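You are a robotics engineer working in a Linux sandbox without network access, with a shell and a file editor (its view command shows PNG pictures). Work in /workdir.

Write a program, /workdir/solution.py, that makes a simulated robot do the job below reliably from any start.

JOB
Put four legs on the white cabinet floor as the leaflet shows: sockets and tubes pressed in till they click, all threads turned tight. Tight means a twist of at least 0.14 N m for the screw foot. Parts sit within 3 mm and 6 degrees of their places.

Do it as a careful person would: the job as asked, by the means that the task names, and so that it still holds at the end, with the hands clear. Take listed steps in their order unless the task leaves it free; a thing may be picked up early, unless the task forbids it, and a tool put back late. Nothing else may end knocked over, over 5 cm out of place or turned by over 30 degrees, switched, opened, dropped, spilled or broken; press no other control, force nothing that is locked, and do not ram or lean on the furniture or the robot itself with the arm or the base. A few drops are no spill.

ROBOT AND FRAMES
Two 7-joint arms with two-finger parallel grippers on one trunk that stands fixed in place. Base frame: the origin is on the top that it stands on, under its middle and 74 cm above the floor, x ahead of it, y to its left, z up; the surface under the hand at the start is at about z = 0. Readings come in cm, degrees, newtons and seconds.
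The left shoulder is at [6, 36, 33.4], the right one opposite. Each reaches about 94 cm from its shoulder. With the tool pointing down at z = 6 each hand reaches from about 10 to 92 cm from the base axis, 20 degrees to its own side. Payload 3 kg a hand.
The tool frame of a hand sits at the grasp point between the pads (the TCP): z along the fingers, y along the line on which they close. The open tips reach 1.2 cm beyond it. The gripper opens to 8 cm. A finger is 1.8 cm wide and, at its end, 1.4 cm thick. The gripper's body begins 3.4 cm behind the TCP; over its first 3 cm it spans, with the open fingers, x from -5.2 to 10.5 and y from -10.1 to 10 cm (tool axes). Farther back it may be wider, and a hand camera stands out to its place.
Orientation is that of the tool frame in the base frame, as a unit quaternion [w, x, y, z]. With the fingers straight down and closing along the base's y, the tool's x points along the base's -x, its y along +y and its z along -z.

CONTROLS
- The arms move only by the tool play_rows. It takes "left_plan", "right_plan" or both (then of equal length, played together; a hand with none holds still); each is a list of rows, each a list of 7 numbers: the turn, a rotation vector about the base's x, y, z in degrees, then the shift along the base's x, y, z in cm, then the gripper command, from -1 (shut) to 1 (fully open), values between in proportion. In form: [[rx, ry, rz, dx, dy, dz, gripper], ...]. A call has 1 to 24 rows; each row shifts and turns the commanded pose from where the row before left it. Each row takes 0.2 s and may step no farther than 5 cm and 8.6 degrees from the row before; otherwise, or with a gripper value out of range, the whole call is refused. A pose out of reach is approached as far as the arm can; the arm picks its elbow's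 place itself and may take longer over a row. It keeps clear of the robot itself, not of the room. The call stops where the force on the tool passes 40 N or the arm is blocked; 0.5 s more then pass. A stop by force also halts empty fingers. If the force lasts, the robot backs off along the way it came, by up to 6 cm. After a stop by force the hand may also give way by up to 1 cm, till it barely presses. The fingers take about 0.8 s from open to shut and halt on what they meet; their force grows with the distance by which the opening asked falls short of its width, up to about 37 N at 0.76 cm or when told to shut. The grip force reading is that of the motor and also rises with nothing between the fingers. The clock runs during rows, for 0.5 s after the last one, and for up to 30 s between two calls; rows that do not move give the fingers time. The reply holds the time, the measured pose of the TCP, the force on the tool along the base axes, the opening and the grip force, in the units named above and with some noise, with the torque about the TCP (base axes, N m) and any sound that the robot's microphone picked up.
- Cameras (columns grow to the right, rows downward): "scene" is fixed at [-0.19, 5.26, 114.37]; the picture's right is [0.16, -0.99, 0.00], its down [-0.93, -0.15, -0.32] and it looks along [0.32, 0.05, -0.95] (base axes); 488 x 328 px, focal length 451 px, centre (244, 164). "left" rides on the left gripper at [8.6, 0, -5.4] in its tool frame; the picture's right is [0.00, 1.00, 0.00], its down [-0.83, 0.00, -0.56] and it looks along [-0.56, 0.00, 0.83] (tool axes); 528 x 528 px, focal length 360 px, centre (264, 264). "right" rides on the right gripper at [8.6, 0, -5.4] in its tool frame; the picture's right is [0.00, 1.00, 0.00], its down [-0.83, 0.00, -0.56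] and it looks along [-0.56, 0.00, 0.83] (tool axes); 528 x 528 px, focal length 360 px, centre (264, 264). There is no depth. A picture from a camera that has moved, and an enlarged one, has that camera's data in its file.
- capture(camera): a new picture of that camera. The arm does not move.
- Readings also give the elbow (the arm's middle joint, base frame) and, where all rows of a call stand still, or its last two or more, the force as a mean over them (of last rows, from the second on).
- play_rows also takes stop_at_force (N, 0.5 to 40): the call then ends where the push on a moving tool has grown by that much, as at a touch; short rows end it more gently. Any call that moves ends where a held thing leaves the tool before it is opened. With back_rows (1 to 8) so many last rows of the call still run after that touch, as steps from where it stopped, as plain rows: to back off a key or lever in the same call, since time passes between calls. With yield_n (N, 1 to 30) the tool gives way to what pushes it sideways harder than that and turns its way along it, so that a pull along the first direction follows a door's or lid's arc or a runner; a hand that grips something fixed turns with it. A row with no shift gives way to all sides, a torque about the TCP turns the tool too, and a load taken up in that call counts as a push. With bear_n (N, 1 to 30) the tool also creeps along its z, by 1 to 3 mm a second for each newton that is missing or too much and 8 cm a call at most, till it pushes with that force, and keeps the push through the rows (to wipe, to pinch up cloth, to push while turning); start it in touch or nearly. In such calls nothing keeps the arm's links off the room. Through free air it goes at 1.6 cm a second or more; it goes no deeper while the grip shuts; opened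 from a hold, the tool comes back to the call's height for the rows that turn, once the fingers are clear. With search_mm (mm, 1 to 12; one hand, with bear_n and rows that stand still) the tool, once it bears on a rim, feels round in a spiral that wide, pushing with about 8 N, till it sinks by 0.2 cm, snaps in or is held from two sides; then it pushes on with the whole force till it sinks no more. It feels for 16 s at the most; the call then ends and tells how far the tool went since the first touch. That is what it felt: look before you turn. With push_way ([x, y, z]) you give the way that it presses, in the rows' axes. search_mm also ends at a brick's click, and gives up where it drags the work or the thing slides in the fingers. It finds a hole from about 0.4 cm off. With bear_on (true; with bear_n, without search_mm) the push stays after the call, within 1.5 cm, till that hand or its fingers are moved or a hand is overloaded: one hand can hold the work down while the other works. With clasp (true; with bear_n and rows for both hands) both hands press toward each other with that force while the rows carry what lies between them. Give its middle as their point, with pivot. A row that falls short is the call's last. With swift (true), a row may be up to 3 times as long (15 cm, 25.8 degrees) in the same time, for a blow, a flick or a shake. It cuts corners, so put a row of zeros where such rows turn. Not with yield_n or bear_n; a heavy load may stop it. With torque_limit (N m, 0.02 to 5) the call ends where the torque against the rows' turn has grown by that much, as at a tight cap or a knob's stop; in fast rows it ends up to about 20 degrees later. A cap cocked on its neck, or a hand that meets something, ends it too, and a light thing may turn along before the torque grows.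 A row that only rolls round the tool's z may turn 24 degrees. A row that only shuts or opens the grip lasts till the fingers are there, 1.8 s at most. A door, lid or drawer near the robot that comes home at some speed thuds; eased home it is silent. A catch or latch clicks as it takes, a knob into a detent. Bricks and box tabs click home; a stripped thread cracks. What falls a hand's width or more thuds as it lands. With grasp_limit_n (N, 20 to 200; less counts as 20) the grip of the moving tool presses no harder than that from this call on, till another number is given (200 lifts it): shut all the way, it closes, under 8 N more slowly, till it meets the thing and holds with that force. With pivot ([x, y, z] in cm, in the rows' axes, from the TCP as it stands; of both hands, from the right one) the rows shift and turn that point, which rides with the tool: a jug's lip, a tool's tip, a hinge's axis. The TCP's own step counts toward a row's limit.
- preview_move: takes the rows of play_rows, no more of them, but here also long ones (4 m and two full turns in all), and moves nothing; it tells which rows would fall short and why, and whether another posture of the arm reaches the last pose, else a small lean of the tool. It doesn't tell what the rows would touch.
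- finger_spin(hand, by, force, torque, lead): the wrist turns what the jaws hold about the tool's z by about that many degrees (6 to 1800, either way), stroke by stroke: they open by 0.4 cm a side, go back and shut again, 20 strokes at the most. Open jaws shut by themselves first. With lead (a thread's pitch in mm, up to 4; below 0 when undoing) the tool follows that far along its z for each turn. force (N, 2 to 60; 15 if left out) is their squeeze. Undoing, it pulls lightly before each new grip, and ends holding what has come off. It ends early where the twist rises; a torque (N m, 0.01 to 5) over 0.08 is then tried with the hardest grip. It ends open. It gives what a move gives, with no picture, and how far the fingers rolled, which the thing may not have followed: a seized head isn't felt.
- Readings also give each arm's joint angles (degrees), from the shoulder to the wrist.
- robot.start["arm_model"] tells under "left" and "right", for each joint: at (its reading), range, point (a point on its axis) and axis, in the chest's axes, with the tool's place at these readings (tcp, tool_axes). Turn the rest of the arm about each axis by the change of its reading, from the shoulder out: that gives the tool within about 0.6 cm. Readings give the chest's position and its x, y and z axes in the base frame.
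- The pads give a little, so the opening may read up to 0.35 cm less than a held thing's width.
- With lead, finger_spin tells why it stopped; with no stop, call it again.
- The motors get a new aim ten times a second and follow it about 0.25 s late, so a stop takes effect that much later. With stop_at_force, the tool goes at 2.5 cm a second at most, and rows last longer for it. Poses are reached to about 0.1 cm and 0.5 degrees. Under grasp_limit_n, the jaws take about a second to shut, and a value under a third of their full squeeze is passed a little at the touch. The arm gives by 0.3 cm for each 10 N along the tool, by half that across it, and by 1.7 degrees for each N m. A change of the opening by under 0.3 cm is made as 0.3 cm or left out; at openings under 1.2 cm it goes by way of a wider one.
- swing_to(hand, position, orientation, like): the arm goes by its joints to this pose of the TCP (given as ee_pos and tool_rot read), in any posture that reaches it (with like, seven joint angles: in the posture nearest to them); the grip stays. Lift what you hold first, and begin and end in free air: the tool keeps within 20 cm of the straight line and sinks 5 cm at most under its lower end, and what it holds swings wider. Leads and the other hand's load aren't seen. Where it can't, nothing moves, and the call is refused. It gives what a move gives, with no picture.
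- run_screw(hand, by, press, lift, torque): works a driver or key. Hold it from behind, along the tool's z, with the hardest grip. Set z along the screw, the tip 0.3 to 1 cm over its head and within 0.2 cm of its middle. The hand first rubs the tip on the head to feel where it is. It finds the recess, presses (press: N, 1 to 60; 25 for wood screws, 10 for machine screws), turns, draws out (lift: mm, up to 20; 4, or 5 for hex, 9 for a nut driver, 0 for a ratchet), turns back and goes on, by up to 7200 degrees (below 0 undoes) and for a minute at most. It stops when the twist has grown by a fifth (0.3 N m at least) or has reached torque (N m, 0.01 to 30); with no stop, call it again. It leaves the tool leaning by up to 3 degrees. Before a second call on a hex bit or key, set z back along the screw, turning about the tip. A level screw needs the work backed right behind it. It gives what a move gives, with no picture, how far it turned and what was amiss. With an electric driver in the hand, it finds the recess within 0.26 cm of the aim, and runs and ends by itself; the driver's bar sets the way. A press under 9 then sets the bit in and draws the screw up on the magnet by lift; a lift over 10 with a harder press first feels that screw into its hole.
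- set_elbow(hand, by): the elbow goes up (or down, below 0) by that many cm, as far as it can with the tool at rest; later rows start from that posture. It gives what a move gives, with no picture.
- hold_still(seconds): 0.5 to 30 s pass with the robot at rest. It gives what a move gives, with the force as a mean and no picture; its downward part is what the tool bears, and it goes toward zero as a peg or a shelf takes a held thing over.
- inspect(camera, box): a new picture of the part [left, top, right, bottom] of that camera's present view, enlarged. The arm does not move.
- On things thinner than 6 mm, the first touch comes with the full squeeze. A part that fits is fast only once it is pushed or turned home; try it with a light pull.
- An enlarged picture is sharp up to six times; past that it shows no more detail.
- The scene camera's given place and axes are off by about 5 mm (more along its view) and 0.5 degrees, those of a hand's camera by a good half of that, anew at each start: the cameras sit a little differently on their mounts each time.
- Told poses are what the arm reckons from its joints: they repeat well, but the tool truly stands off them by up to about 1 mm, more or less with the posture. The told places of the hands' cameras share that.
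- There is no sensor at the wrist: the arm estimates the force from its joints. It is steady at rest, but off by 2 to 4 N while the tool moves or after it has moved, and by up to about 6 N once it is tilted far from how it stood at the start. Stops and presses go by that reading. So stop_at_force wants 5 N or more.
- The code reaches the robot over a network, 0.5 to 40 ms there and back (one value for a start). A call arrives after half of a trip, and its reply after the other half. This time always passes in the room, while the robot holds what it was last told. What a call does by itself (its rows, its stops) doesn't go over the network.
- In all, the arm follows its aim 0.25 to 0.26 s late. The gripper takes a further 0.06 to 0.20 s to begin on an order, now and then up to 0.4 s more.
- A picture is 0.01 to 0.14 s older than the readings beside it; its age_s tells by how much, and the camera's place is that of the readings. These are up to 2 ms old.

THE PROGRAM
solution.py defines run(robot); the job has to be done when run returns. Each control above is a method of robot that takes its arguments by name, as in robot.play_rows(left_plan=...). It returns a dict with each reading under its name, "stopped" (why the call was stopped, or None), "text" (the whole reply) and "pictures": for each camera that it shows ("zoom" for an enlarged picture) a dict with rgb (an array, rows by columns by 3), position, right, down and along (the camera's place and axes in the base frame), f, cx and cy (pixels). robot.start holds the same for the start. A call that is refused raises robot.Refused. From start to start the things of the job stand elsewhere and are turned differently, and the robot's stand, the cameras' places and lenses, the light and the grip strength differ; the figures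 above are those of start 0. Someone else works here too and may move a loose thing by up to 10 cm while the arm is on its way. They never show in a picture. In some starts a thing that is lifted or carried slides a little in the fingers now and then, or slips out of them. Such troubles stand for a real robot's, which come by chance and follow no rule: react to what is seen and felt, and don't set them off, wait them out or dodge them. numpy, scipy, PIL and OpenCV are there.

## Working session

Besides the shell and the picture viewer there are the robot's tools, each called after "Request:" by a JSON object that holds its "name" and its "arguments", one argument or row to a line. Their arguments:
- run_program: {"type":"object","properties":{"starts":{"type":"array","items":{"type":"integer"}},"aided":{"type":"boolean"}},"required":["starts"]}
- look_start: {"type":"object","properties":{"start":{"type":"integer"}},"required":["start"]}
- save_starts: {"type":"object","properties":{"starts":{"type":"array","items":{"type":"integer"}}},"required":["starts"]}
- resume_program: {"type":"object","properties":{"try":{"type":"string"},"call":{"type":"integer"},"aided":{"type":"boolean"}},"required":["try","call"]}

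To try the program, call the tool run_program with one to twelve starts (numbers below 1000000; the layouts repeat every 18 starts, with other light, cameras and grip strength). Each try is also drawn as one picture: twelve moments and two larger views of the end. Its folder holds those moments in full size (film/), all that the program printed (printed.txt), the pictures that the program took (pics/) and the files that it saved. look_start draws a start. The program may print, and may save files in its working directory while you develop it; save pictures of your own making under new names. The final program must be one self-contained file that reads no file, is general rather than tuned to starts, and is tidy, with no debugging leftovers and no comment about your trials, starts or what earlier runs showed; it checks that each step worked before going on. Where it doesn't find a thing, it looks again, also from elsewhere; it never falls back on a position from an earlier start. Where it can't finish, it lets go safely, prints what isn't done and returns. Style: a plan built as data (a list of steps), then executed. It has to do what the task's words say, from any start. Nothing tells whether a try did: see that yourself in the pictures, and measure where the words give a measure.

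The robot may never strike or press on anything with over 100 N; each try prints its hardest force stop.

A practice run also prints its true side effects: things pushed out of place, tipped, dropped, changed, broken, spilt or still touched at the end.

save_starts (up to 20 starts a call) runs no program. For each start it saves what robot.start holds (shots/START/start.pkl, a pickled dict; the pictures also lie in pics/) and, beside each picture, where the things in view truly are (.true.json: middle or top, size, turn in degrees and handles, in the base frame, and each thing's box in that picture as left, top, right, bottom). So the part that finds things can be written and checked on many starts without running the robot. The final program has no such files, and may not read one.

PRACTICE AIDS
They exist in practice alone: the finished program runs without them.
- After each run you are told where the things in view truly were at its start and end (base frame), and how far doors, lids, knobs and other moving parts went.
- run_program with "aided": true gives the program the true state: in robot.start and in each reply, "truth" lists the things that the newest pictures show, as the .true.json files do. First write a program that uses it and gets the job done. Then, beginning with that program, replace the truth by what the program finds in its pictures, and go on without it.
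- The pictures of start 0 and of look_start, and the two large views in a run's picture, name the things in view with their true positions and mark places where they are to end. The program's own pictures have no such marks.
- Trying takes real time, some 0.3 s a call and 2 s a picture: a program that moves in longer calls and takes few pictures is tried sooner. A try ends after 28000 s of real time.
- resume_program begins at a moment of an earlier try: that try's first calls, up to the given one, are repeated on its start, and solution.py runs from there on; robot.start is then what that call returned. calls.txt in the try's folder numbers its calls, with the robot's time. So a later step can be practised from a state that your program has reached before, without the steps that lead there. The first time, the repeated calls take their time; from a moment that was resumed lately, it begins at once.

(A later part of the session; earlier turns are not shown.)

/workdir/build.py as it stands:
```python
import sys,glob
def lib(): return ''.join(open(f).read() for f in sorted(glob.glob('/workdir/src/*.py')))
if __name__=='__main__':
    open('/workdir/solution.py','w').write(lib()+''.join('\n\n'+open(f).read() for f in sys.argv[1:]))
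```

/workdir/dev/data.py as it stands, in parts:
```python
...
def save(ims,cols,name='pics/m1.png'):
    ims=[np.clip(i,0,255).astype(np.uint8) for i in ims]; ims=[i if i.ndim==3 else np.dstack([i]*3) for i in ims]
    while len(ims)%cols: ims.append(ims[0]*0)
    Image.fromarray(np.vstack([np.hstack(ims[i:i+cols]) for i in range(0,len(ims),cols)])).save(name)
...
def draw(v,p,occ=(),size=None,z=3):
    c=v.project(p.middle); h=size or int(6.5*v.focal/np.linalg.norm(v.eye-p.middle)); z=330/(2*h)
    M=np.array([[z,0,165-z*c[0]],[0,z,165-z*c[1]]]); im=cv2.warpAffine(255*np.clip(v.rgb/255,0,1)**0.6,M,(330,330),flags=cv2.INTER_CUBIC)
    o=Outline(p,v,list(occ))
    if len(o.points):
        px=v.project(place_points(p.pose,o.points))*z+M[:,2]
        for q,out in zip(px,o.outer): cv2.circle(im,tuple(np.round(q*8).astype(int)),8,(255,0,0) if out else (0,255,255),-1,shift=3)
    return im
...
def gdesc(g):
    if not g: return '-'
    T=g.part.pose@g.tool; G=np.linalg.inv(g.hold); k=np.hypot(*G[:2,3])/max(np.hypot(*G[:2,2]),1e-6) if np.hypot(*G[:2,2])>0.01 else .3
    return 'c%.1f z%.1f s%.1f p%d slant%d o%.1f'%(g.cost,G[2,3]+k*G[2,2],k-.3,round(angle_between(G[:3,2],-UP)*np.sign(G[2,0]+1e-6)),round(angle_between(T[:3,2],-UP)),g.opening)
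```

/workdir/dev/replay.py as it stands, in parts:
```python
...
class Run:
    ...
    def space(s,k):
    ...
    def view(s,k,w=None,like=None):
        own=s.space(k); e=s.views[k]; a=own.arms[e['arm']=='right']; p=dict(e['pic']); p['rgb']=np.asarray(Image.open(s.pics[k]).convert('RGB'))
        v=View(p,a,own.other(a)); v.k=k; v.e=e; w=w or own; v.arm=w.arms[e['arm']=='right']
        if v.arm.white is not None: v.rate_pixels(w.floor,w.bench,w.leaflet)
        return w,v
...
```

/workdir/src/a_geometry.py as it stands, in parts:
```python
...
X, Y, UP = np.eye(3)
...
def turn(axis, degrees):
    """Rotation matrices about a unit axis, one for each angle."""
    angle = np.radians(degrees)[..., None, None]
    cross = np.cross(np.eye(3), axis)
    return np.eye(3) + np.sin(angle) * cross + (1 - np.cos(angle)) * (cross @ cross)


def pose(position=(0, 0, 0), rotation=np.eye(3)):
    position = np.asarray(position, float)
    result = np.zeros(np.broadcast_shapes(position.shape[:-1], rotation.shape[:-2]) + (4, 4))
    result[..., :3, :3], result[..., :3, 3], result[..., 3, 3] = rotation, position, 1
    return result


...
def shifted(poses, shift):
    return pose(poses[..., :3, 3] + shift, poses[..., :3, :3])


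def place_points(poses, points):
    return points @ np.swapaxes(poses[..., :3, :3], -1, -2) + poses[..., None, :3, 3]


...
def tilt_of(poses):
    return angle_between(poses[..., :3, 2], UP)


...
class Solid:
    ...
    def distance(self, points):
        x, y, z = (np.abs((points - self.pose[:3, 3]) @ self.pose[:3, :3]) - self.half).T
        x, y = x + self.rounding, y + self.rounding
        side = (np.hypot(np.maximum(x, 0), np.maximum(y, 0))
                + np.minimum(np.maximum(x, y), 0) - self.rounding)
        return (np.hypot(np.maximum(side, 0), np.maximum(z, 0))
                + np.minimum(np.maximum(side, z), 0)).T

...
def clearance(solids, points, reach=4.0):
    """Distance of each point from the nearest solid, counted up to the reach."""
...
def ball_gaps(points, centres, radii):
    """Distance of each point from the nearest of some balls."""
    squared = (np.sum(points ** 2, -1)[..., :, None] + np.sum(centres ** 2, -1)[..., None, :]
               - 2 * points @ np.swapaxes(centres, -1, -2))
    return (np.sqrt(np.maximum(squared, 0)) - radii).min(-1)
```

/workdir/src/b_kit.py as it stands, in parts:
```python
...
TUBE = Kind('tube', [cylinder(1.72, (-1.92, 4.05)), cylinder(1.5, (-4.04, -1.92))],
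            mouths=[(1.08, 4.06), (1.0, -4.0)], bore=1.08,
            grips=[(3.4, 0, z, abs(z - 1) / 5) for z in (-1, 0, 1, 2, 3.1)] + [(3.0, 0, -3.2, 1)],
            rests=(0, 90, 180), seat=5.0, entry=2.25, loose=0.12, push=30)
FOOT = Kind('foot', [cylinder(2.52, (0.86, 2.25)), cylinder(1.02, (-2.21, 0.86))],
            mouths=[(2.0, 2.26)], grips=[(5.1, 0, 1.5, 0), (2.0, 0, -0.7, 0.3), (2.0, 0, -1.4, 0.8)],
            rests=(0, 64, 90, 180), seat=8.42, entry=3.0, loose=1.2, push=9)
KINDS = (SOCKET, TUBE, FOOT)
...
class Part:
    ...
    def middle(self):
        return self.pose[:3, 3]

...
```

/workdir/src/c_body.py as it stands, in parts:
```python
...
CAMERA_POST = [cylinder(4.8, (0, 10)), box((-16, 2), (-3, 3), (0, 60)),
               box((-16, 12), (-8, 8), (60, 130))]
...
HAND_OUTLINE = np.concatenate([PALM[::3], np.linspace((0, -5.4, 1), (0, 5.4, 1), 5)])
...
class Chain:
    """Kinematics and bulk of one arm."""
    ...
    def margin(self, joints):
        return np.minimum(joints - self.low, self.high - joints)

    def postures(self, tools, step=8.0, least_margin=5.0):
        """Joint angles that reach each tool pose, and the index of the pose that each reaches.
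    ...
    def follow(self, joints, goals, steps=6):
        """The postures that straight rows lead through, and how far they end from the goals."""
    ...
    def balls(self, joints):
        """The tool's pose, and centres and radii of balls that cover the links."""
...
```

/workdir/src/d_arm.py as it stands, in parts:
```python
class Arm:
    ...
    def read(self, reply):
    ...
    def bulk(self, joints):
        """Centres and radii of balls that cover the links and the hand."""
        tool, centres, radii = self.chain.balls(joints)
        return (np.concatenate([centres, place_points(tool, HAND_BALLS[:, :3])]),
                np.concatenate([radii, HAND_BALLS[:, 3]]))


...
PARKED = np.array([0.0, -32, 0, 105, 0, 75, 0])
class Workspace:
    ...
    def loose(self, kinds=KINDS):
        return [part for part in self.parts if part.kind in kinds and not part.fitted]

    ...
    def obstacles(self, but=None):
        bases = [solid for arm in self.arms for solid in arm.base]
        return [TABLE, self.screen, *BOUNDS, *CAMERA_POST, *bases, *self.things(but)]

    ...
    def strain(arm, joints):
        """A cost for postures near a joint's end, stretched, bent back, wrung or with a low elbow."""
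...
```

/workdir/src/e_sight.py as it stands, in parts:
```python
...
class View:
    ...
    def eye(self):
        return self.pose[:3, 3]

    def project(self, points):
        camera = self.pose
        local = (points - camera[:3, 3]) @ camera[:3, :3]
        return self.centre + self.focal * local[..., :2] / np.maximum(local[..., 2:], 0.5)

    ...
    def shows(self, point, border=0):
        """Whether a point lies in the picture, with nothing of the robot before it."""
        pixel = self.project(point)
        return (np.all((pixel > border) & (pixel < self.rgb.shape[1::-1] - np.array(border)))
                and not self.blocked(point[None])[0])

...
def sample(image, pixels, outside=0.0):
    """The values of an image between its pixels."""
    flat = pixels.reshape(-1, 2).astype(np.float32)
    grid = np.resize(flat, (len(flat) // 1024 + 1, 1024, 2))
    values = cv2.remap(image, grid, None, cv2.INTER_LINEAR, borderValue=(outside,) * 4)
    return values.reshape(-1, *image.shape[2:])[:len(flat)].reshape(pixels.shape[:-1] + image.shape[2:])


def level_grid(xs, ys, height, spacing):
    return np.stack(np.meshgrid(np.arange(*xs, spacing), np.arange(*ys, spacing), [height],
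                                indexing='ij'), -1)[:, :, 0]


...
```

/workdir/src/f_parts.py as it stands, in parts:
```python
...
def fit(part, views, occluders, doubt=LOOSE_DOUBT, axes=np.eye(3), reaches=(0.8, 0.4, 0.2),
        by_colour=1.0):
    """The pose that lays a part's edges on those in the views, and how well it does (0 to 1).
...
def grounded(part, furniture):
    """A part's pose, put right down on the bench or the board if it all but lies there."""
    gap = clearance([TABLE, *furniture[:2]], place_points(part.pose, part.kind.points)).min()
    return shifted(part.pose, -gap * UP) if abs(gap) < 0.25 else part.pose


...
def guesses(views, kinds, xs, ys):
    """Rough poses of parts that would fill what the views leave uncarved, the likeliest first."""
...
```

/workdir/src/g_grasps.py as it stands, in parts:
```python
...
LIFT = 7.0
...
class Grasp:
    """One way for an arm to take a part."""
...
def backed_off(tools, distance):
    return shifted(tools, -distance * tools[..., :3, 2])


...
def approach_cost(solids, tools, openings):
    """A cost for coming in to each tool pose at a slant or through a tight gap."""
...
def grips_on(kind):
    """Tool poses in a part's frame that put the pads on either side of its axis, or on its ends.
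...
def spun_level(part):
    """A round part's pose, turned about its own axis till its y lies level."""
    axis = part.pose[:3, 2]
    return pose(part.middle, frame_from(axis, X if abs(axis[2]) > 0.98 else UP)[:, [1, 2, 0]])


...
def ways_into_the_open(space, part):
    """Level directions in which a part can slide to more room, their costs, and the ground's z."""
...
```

```bash
cd /workdir && cat > t.py <<'E'
exec(open('dev/replay.py').read())
r=Run('031_start117'); w=r.space(17)
p=Part(FOOT,pose((54,-52.6,2.25),turn(X,180.)))
ims=[];ims2=[]
vs=[r.view(k,w)[1] for k in range(1,17)]
for v in vs:
    if v.shows(p.middle):
        print(v.k,v.eye.round(),v.project(p.middle).round())
        ims.append(draw(v,p,w.furniture)); 
        import copy; u=copy.copy(v); u.rgb=np.dstack([(v.filling+1)*127]*3); ims2.append(draw(u,p,w.furniture))
save(ims+ims2,len(ims))
print(w.bench.low,w.bench.high)
for g in guesses(vs,KINDS,np.array([45,63.]),np.array([-58,-44.])): print(g.kind.name,g.middle,round(tilt_of(g.pose)),fit(g,[v for v in vs if v.shows(g.middle)],w.furniture)[1])
print(fit(p,[v for v in vs if v.shows(p.middle)],w.furniture))
E
OMP_NUM_THREADS=1 python t.py
```

```text
10 [ 50. -26.  50.] [206. 220.]
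[ -7.83 -57.45 -46.7 ] [77.22 61.08  0.  ]
socket [ 53.   -46.     2.07] 0 -0.052416635049908004
socket [ 54.   -45.5    2.07] 0 -0.23556271008550933
socket [ 53.5  -47.     2.07] 25 0.4755588818643944
socket [ 53.   -46.     3.24] 25 0.15916983746953636
socket [ 53.   -47.     2.43] 104 0.4685293321127448
socket [ 53.   -45.     2.43] 104 -0.0923785710689945
socket [ 53. -47.   2.] 180 0.2131991808346352
socket [ 53. -46.   2.] 180 -0.0328922735307127
tube [ 53.5  -44.5    4.04] 0 0.34898942576415565
tube [ 53.   -47.     1.66] 90 0.5107221098326185
tube [ 53.   -47.     1.66] 90 0.5678709929319629
foot [ 53.5  -45.     2.21] 0 0.14578577463363368
foot [ 54.5  -45.5    1.84] 64 0.12723312523429092
foot [ 53.   -45.5    1.84] 64 0.24297456124074748
foot [ 54.   -46.     2.47] 90 0.2223004715266936
foot [ 54.5  -45.     2.47] 90 0.17191319004416752
foot [ 54.   -45.5    2.25] 180 0.2919510563927385
foot [ 51.5  -46.     5.71] 0 0.08557238033152789
foot [ 51.5  -44.5    1.84] 64 -0.03718638814551792
foot [ 51.5  -44.5    5.34] 64 0.04675585547963196
foot [ 51.5  -44.5    2.47] 90 -0.028984016932966927
foot [ 51.5  -46.5    2.47] 90 0.007028061561057899
foot [ 52.5  -48.     1.84] 64 0.05058679613675784
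foot [ 52.   -47.5    1.84] 64 0.08012415027140034
foot [ 52.5  -48.5    2.47] 90 0.44931758866669863
(array([[  1.  ,  -0.  ,  -0.01,  54.09],
       [  0.  ,  -1.  ,   0.01, -52.63],
       [ -0.01,  -0.01,  -1.  ,   2.37],
       [  0.  ,   0.  ,   0.  ,   1.  ]]), np.float64(0.552909756949218))
```

View /workdir/pics/m1.png

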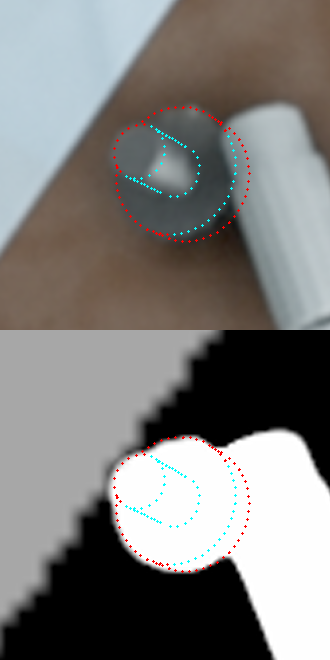

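```bash
cd /workdir && cat > t_cov.py <<'E'
exec(open('dev/replay.py').read())
ims=[]
for name in sys.argv[1:]:
    r=Run(name); w=r.space(17)
    vs=[r.view(k,w)[1] for k in range(1,17)]
    g=level_grid((-12,82),(-75,80),2,0.5)
    n=sum(sample(v.telling,v.project(g)) for v in vs)
    col=np.array([(255,0,0),(255,140,0),(255,255,0),(0,200,0),(0,120,0)])[np.clip(np.round(n),0,4).astype(int)]
    col[w.bench.distance(g-5*UP)>0]=40
    for v in vs:
        i,j=((v.eye[:2]-[-12,-75])*2).astype(int); col[i-1:i+2,j-1:j+2]=255
    ims.append(cv2.resize(col[::-1,::-1].astype(np.uint8),None,fx=1.5,fy=1.5,interpolation=0))
    print(name,w.floor[:2,3].round(),w.bench.low[:2].round(),w.bench.high[:2].round())
save(ims,2)
E
OMP_NUM_THREADS=1 python t_cov.py 031_start117 031_start122 031_start110 031_start115
```

```text
031_start117 [34.  2.] [ -8. -57.] [77. 61.]
031_start122 [34. 12.] [ -6. -48.] [78. 71.]
031_start110 [29.  2.] [-11. -58.] [73. 60.]
031_start115 [34. -8.] [ -8. -67.] [77. 51.]
```

View /workdir/pics/m1.png

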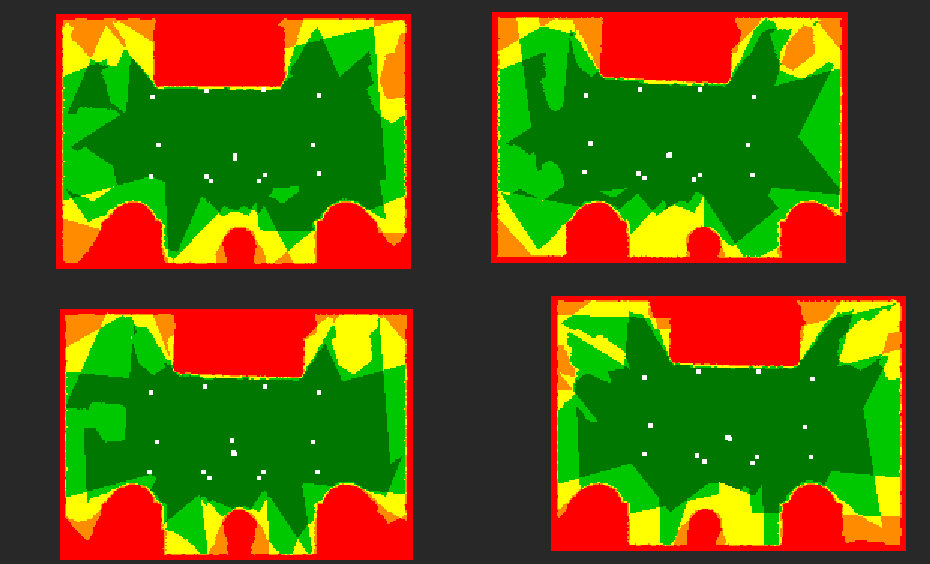

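```bash
cd /workdir && cat > t.py <<'E'
exec(open('dev/replay.py').read())
r=Run('031_start110'); w=r.space(61)
ims=[r.view(k,w)[1].rgb for k in (60,61,83,85)]
save([255*np.clip(i/255,0,1)**0.7 for i in ims],2)
E
OMP_NUM_THREADS=1 python t.py; cat t_reach.py
```

```text
"""t_reach.py KIND TILT N [seed] [touch] : how often is a part that landed at random graspable"""
import build,sys; exec(build.lib()); exec(open('dev/data.py').read())
def land(w,kind,tilt,rng,touch):
    while True:
        R=turn(UP,rng.uniform(0,360))@turn(X,float(tilt))
        xy=np.array([rng.uniform(8,68),rng.uniform(-55,55),0])
        low=(kind.points@R[2]).min()
        for h in (0,1.5,3.3):
            P=pose(xy+(h-low+0.02)*UP,R)
            S=lambda P:np.concatenate([place_points(P,kind.points),place_points(P,kind.points*[1,1,.33]),place_points(P,kind.points*[1,1,-.33])])
            obs=w.obstacles()
            if clearance(obs,S(P)).min()>0 and clearance([TABLE]+w.furniture[:2],xy[None]+h*UP).min()<0.05: break
        else: continue
        if touch:
            d=np.cross(R[:,2],UP)*rng.choice([-1,1]) if kind is TUBE and tilt==90 else turn(UP,rng.uniform(0,360))[:,0]
            for s in range(int(touch/0.2)):
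                Q=shifted(P,0.2*d)
                if h and clearance([TABLE]+w.furniture[:2],Q[None,:3,3]*[1,1,0]+h*UP).min()>0.05:
                    Q=shifted(Q,2.2*d); h2=1.5 if clearance(w.furniture[:2],Q[None,:3,3]*[1,1,0]+1.5*UP).min()<0.05 else 0
                    Q=shifted(Q,(h2-h)*UP)
                    if clearance(obs,S(Q)).min()>0: h=h2
                    else: break
                if clearance(obs,S(Q)).min()<=0: break
                P=Q
        if w.bench.distance(P[:3,3]*[1,1,0]-20*UP)<-2: return Part(kind,P,quality=1)
def setup(i,kind,rng):
    w=world(DATA[i%8]); n=rng.integers(0,4)
    order=list(KINDS); k=order.index(kind); keep=[p for p in w.parts if order.index(p.kind)>k]
    w.parts=keep+[Part(q,homes(w,q,leg)[0],True) for q in order[:k+1] for j,leg in enumerate(LEG_PLACES) if q is not kind or j<n]
    return w,homes(w,kind,LEG_PLACES[n])
def case(name,tilt,i,seed,touch):
    kind=[k for k in KINDS if k.name==name][0]; rng=np.random.default_rng([seed,i]); w,places=setup(i,kind,rng); p=land(w,kind,tilt,rng,touch); w.parts.append(p)
    return w,p,places
if __name__=='__main__':
    name,tilt,N=sys.argv[1],int(sys.argv[2]),int(sys.argv[3]); seed=int(sys.argv[4]); touch=float(sys.argv[5]); bad=0
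    for i in (range(N) if N else map(int,sys.argv[6].split(","))):
        w,p,places=case(name,tilt,i,seed,touch); t0=time.time()
        m=p.middle.copy(); out=[]
        for n in range(4):
            g=choose_grasp(w,[p],p.kind,places)
            if not g or g.stroke is None: break
            out.append('SHOVE c%.1f %s %s'%(g.cost,g.stroke[:2],g.posture.round())); p.pose=shifted(p.pose,g.stroke)
        bad+=not g or g.stroke is not None
        if not g or out or g.cost>13 or len(sys.argv)>6: print(i,m,'axis',p.pose[:3,2],'floor',w.floor[:2,3].round(),out,g and g.stroke is None and (g.arm.name,g.fitting,float(g.width),gdesc(g),g.posture.round().tolist()),'%.0fs'%(time.time()-t0),flush=True)
    print(name,tilt,'ungraspable',bad,'of',N)
```

View /workdir/pics/m1.png

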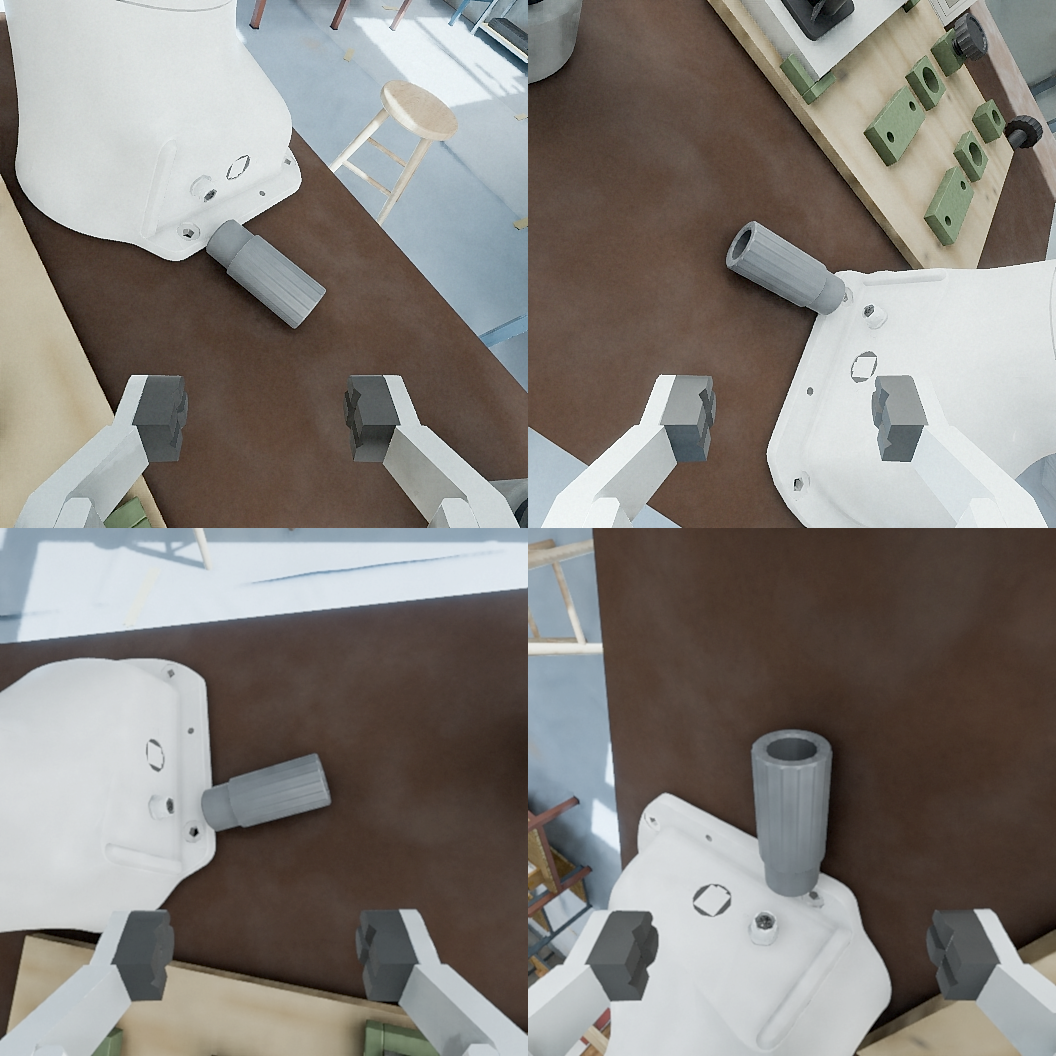

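```bash
cd /workdir && cat > t_why.py <<'E'
exec(open('dev/replay.py').read())
NAMES=['links-obst','links-bases','hand-own','hand-obase','links-oarm','hand-oarm','hand-limb','wrist-trunk','links-post','hand-post']
def terms(self,arm,joints,other_joints=PARKED):
    other = self.other(arm)
    tool, centres, radii = arm.chain.balls(joints)
    hand, other_arm = place_points(tool, HAND_OUTLINE), other.bulk(other_joints)
    (links, sizes), (wrist, girths), trunk, limb = ((centres[..., span, :], radii[span]) for span in (Chain.MOVING, Chain.WRIST, Chain.TRUNK, Chain.LIMB))
    gaps = [clearance(self.obstacles(), links, reach=10) - sizes - 1, clearance(arm.base + other.base, links, reach=12) - sizes - 3.2,
            clearance(arm.base, hand, reach=6) - 3, clearance(other.base, hand, reach=7) - 4.4, ball_gaps(links, *other_arm) - sizes - 3.2,
            ball_gaps(hand, *other_arm) - 4.6, ball_gaps(hand, *limb) - 4, ball_gaps(wrist, *trunk) - girths - 3.2,
            clearance(CAMERA_POST, links, reach=12) - sizes - 3.3, clearance(CAMERA_POST, hand, reach=6) - 3]
    return np.stack([g.min(-1) for g in gaps],-1)
def why(w,part,top=8):
    part.pose=spun_level(part); grips,holds,widths,costs,rows=grips_on(part.kind)
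    ok=np.flatnonzero(grips[:,:3,2]@part.pose[2,:3]<-0.2); tools=part.pose@grips[ok]
    ac=approach_cost(w.obstacles(),tools,widths[ok]+1); f=np.isfinite(ac); ok,tools,ac=ok[f],tools[f],ac[f]
    print(len(ok),'grips with room')
    for arm in w.arms:
        q,wh=arm.chain.postures(tools,16.); t=terms(w,arm,q); room=t[:,:8].min(1); st=w.strain(arm,q)
        score=np.minimum(room,0.5)*4-st-costs[ok][wh]-ac[wh]; seen=set()
        for i in np.argsort(-score):
            if wh[i] in seen: continue
            seen.add(wh[i]); g=Grasp(arm,part,grips[ok[wh[i]]],holds[ok[wh[i]]],0,0,None,costs[ok[wh[i]]]+ac[wh[i]],0)
            print(arm.name,gdesc(g),'strain %.1f'%st[i],q[i].round().astype(int).tolist(),{NAMES[j]:round(float(t[i,j]),1) for j in np.argsort(t[i])[:3]})
            if len(seen)>=top: break
if __name__=='__main__':
    r=Run(sys.argv[1]); w=r.space(int(sys.argv[2])); part=min(w.loose([TUBE]),key=lambda p:p.middle[0]); part.pose=grounded(part,w.furniture); print(part.middle)
    why(w,part)
    print(ways_into_the_open(w,part))
E
OMP_NUM_THREADS=1 python t_why.py 031_start110 62
```

```text
[  2.08 -22.7    1.67]
106 grips with room
left c3.9 z3.1 s0.5 p75 slant21 o0.0 strain 0.0 [46, 47, 37, 124, -86, 11, 85] {'links-post': -2.1, 'links-obst': 0.2, 'hand-obase': 0.7}
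left c7.4 z3.1 s0.9 p75 slant21 o0.0 strain 0.0 [40, 50, 44, 124, -90, 16, 85] {'links-post': -2.0, 'links-obst': 0.3, 'hand-post': 0.7}
left c1.3 z3.1 s0.0 p-60 slant30 o0.0 strain 0.1 [69, 37, 21, 122, -113, 20, -59] {'links-post': -3.7, 'links-obst': -1.4, 'hand-obase': -1.4}
left c1.0 z3.1 s0.0 p90 slant0 o0.0 strain 0.4 [29, 75, 68, 116, -84, 64, 69] {'links-post': -3.7, 'links-oarm': -1.9, 'links-obst': -1.4}
left c2.8 z3.1 s0.5 p-60 slant30 o0.0 strain 0.1 [70, 36, 21, 123, -112, 20, -59] {'links-post': -3.9, 'links-obst': -1.6, 'hand-obase': -1.2}
left c2.9 z2.0 s0.5 p90 slant15 o0.0 strain 0.1 [35, 57, 52, 119, -58, 32, 53] {'links-post': -3.1, 'links-oarm': -1.7, 'hand-obase': -1.2}
left c3.1 z3.1 s0.5 p90 slant15 o0.0 strain 0.1 [36, 55, 51, 122, -57, 29, 53] {'links-post': -4.1, 'links-obst': -1.8, 'links-oarm': -0.9}
left c1.1 z2.0 s-0.0 p-60 slant30 o0.0 strain 0.0 [75, 37, 15, 120, -111, 17, -59] {'links-post': -3.5, 'hand-obase': -2.4, 'links-obst': -1.2}
right c1.0 z3.1 s0.0 p90 slant0 o0.0 strain 2.8 [134, 16, -8, 167, 145, 4, 53] {'links-post': -1.9, 'hand-own': 0.3, 'links-obst': 0.4}
right c3.1 z3.1 s0.5 p90 slant15 o0.0 strain 2.3 [42, 25, 22, 166, -135, -2, -91] {'links-post': 0.5, 'hand-own': 1.3, 'wrist-trunk': 1.7}
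right c2.5 z3.1 s0.5 p90 slant0 o0.0 strain 2.8 [132, 15, -6, 167, 144, 3, 53] {'links-post': -1.9, 'links-obst': 0.4, 'hand-own': 0.4}
right c2.9 z2.0 s0.5 p90 slant15 o0.0 strain 2.5 [38, 25, 23, 167, -137, -1, -91] {'hand-own': 0.2, 'wrist-trunk': 0.7, 'links-post': 1.1}
right c2.4 z2.0 s0.5 p75 slant15 o0.0 strain 3.4 [144, 31, -49, 163, -118, -23, -75] {'links-post': -2.1, 'links-obst': 0.2, 'hand-own': 0.6}
right c0.9 z2.0 s0.0 p75 slant15 o0.0 strain 3.0 [140, 31, -46, 163, -119, -21, -75] {'links-post': -2.6, 'links-obst': -0.3, 'hand-own': 0.4}
right c1.1 z3.1 s0.0 p75 slant15 o0.0 strain 3.4 [144, 33, -48, 161, -117, -24, -75] {'links-post': -2.6, 'links-obst': -0.3, 'hand-own': 1.4}
right c0.7 z1.0 s0.0 p75 slant15 o0.0 strain 2.8 [136, 29, -43, 164, -120, -18, -75] {'links-post': -2.6, 'hand-own': -0.6, 'links-obst': -0.3}
(array([[ 1.  ,  0.  ,  0.  ],
       [ 0.97,  0.26,  0.  ],
       [ 0.87,  0.5 ,  0.  ],
       [ 0.71,  0.71,  0.  ],
       [ 0.5 ,  0.87,  0.  ],
       [ 0.26,  0.97,  0.  ],
       [ 0.  ,  1.  ,  0.  ],
       [-0.26,  0.97,  0.  ],
       [-0.5 ,  0.87,  0.  ],
       [-0.71,  0.71,  0.  ],
       [-0.87,  0.5 ,  0.  ],
       [-0.97,  0.26,  0.  ]]), array([ 8.47,  7.3 ,  6.58,  5.95,  5.42,  5.64,  5.92,  5.87,  7.81, 10.88, 13.59, 15.68]), np.float64(2.220446049250313e-16))
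```

```bash
cd /workdir && cat > t.py <<'E'
__name__='x'
exec(open('t_why.py').read())
r=Run('031_start110'); w=r.space(62); part=min(w.loose([TUBE]),key=lambda p:p.middle[0]); part.pose=grounded(part,w.furniture)
print(w.arms[1].chain.low,w.arms[1].chain.high)
part.pose=spun_level(part); grips,holds,widths,costs,rows=grips_on(part.kind)
ok=np.flatnonzero(grips[:,:3,2]@part.pose[2,:3]<-0.2); tools=part.pose@grips[ok]
ac=approach_cost(w.obstacles(),tools,widths[ok]+1); f=np.isfinite(ac); ok,tools,ac=ok[f],tools[f],ac[f]
for arm in w.arms:
  for so in (7,):
    q,wh=arm.chain.postures(backed_off(tools,so),4.,2.); t0=terms(w,arm,q); k=t0[:,:8].min(1)>-1; q,wh,t0=q[k],wh[k],t0[k]
    p,miss=arm.chain.follow(q,tools[wh]); t1=terms(w,arm,p[:,-1])[:,:8]
    p2,miss2=arm.chain.follow(q,shifted(tools[wh],LIFT*UP)); t2=terms(w,arm,p2[:,-1])[:,:8]
    mg=np.minimum(arm.chain.margin(p).min((1,2)),arm.chain.margin(q).min(1))
    score=np.minimum.reduce([t0.min(1),t1.min(1),(mg-4)/3,1-10*miss]); seen=set()
    for i in np.argsort(-score):
        if wh[i] in seen: continue
        seen.add(wh[i]); g=Grasp(arm,part,grips[ok[wh[i]]],holds[ok[wh[i]]],0,0,None,costs[ok[wh[i]]]+ac[wh[i]],0)
        print(arm.name,so,gdesc(g),'%.1f'%score[i],'st %.1f mg %.0f'%(w.strain(arm,q[i]),mg[i]),q[i].round().astype(int).tolist(),*[(NAMES[t.argmin()],round(float(t.min()),1)) for t in (t0[i],t1[i],t2[i])])
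        if len(seen)>=10: break
E
OMP_NUM_THREADS=1 python t.py
```

```text
[-164.  -99. -164.    6. -164.  -33. -209.] [164.  99. 164. 174. 164. 179. 119.]
left 7 c6.0 z-0.0 s0.9 p75 slant21 o0.0 -2.0 st 0.0 mg 38 [22, 53, 62, 128, -84, 29, 74] ('links-post', -2.0) ('hand-obase', -1.7) ('links-obst', -0.7)
left 7 c3.8 z-0.0 s0.5 p75 slant21 o0.0 -2.1 st 0.0 mg 39 [24, 52, 60, 128, -83, 27, 74] ('links-post', -2.1) ('hand-obase', -2.0) ('links-obst', -0.7)
left 7 c7.4 z3.1 s0.9 p75 slant21 o0.0 -2.2 st 0.0 mg 34 [23, 46, 60, 133, -84, 23, 78] ('links-post', -2.2) ('links-obst', 0.2) ('links-obst', -1.3)
left 7 c3.9 z3.1 s0.5 p75 slant21 o0.0 -2.3 st 0.0 mg 34 [26, 44, 57, 133, -82, 21, 78] ('links-post', -2.3) ('links-obst', 0.3) ('links-obst', -1.4)
left 7 c5.8 z1.0 s0.9 p75 slant21 o0.0 -2.3 st 0.0 mg 39 [26, 46, 57, 130, -79, 22, 74] ('links-post', -2.3) ('hand-obase', -0.9) ('links-obst', -1.3)
left 7 c3.6 z1.0 s0.5 p75 slant21 o0.0 -2.4 st 0.0 mg 38 [28, 45, 55, 130, -78, 21, 74] ('links-post', -2.4) ('hand-obase', -1.2) ('links-obst', -1.3)
left 7 c6.2 z-1.0 s0.9 p75 slant21 o0.0 -2.4 st 0.0 mg 43 [29, 46, 55, 127, -75, 22, 70] ('links-post', -2.4) ('hand-obase', -2.3) ('links-oarm', -1.2)
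left 7 c6.2 z3.1 s0.9 p-75 slant21 o0.0 -2.5 st 3.5 mg 7 [-157, -47, -120, 133, -84, 24, -102] ('links-post', -2.2) ('hand-obase', -2.5) ('links-obst', -1.3)
left 7 c6.0 z2.0 s0.9 p75 slant21 o0.0 -2.6 st 0.0 mg 37 [30, 41, 53, 132, -76, 17, 74] ('links-post', -2.6) ('hand-obase', -0.0) ('links-obst', -1.7)
left 7 c3.9 z3.1 s0.5 p-75 slant21 o0.0 -2.7 st 3.0 mg 10 [-154, -45, -123, 133, -83, 21, -102] ('links-post', -2.3) ('hand-obase', -2.7) ('links-obst', -1.4)
right 7 c5.9 z2.0 s0.9 p90 slant15 o0.0 0.3 st 5.2 mg 7 [52, 5, 16, 167, -150, -21, -70] ('links-post', 0.6) ('hand-own', 0.3) ('wrist-trunk', 0.4)
right 7 c2.9 z2.0 s0.5 p90 slant15 o0.0 0.2 st 4.9 mg 5 [61, 5, 6, 167, -147, -20, -74] ('links-post', 0.4) ('hand-own', 0.2) ('hand-limb', 1.0)
right 7 c6.1 z3.1 s0.9 p90 slant15 o0.0 -0.1 st 5.5 mg 7 [41, 7, 30, 164, -154, -21, -62] ('links-post', -0.1) ('hand-own', 1.3) ('wrist-trunk', -0.1)
right 7 c3.1 z3.1 s0.5 p90 slant15 o0.0 -0.4 st 5.4 mg 7 [42, 8, 29, 164, -154, -20, -62] ('links-post', -0.4) ('hand-own', 1.3) ('wrist-trunk', 0.0)
right 7 c5.7 z1.0 s0.9 p90 slant15 o0.0 -0.7 st 5.4 mg 4 [57, 4, 8, 169, -149, -21, -74] ('hand-limb', 0.4) ('hand-own', -0.7) ('hand-limb', -0.0)
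right 7 c2.8 z1.0 s0.5 p90 slant15 o0.0 -0.7 st 5.2 mg 5 [52, 5, 13, 169, -149, -19, -74] ('hand-limb', 0.4) ('hand-own', -0.7) ('wrist-trunk', -0.3)
right 7 c3.1 z3.1 s0.5 p90 slant15 o0.0 -0.8 st 8.4 mg 2 [1, -8, 142, 165, 156, -19, 58] ('wrist-trunk', -0.1) ('hand-own', -0.8) ('wrist-trunk', -1.3)
right 7 c6.1 z3.1 s0.9 p90 slant15 o0.0 -0.8 st 8.8 mg 8 [-4, -6, 148, 165, 153, -20, 62] ('hand-own', 0.3) ('hand-own', -0.8) ('wrist-trunk', -0.7)
right 7 c6.2 z0.0 s0.9 p60 slant33 o0.0 -1.6 st 2.7 mg -0 [51, -32, 87, 172, 36, 54, -190] ('links-post', -1.6) ('hand-own', -0.9) ('wrist-trunk', -2.5)
right 7 c5.9 z0.0 s0.9 p90 slant15 o0.0 -1.6 st 5.8 mg 4 [44, 3, 19, 170, -151, -20, -74] ('hand-limb', -0.5) ('hand-own', -1.6) ('wrist-trunk', -1.8)
```

```bash
cd /workdir && ls runs/031_start110 runs/031_start110/film
```

```text
runs/031_start110:
calls.txt
film
film.png
log.txt
pics
printed.txt
solution.py
trace.pkl

runs/031_start110/film:
00_0s.png
01_40s.png
02_64s.png
03_118s.png
04_175s.png
05_250s.png
06_316s.png
07_443s.png
08_610s.png
09_853s.png
10_976s.png
11_1147s.png
```

View /workdir/runs/031_start110/film.png

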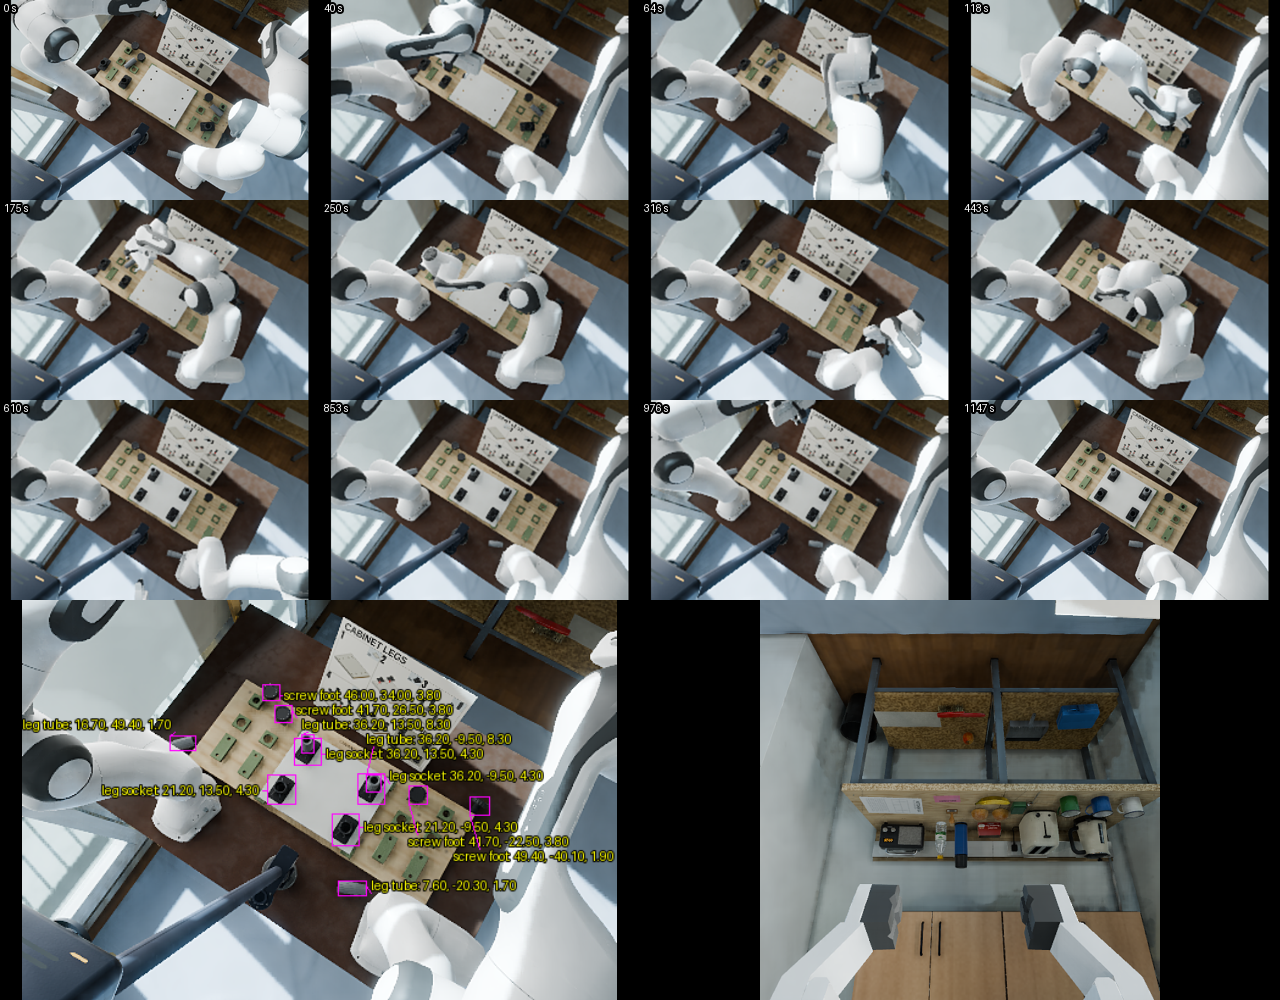

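```bash
cd /workdir && cat > t.py <<'E'
exec(open('dev/replay.py').read())
out=[]
for name in ('031_start119','031_start110','031_start115','031_start120'):
    r=Run(name); got=[]
    for k,e in enumerate(r.views):
        p=e['pic']; R=np.array([p['right'],p['down'],p['along']]).T
        pts=np.array([[-7,0,z] for z in (0,10,20,30,40)])-p['position']; l=pts@R; px=l[:,:2]/l[:,2:]*p['f']+264
        n=np.sum((l[:,2]>0)&(px>20).all(1)&(px<[508,400]).all(1))
        if n>=3 and all(np.linalg.norm(np.subtract(p['position'],g))>8 for g in got): got.append(p['position']); out.append((name,k,n,np.round(p['position'])))
for o in out: print(o)
ims=[]
for name,k,n,_ in sorted(out,key=lambda o:-o[2])[:6]:
    w,v=Run(name).view(k); im=255*np.clip(v.rgb/255,0,1)**0.7
    for x,c in ((0,(255,0,0)),(-5,(0,255,0)),(-10,(0,0,255)),(-15,(255,255,0))):
        for q in v.project(np.array([[x,0,z] for z in range(0,60,5)])): cv2.circle(im,tuple(np.round(q).astype(int)),2,c,-1)
    cv2.putText(im,'%s %d'%(name[-3:],k),(4,16),0,0.6,(255,255,0),2); ims.append(im)
save(ims,3)
E
OMP_NUM_THREADS=1 python t.py
```

```text
('031_start119', 117, np.int64(3), array([25.,  9., 52.]))
('031_start110', 71, np.int64(3), array([21., 12., 50.]))
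('031_start110', 117, np.int64(3), array([22., -7., 52.]))
```

View /workdir/pics/m1.png

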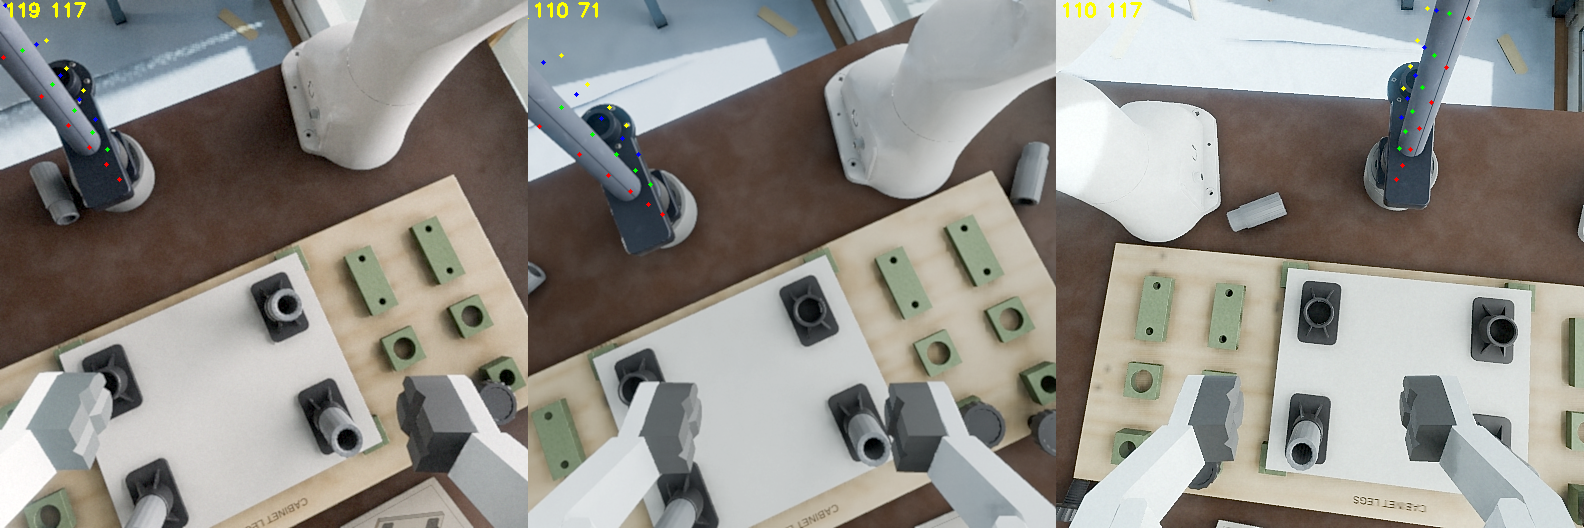

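```bash
cd /workdir && cat > t.py <<'E'
exec(open('dev/replay.py').read())
r=Run('031_start110'); a=r.view(71)[1]; b=r.view(117)[1]
ims=[]
for v,box_ in ((a,(0,40,200,280)),(b,(270,0,470,240))):
    im=255*np.clip(v.rgb/255,0,1)**0.7; z=4
    im=cv2.resize(im[box_[1]:box_[3],box_[0]:box_[2]],None,fx=z,fy=z,interpolation=cv2.INTER_CUBIC)
    for x in range(0,200,20): cv2.putText(im,str(x+box_[0]),(x*z,12),0,0.4,(255,0,0),1); cv2.line(im,(x*z,14),(x*z,24),(255,0,0))
    for y in range(20,240,20): cv2.putText(im,str(y+box_[1]),(0,y*z),0,0.4,(255,0,0),1); cv2.line(im,(28,y*z),(38,y*z),(255,0,0))
    ims.append(im)
save(ims,2)
E
OMP_NUM_THREADS=1 python t.py
```

```text
(no output)
```

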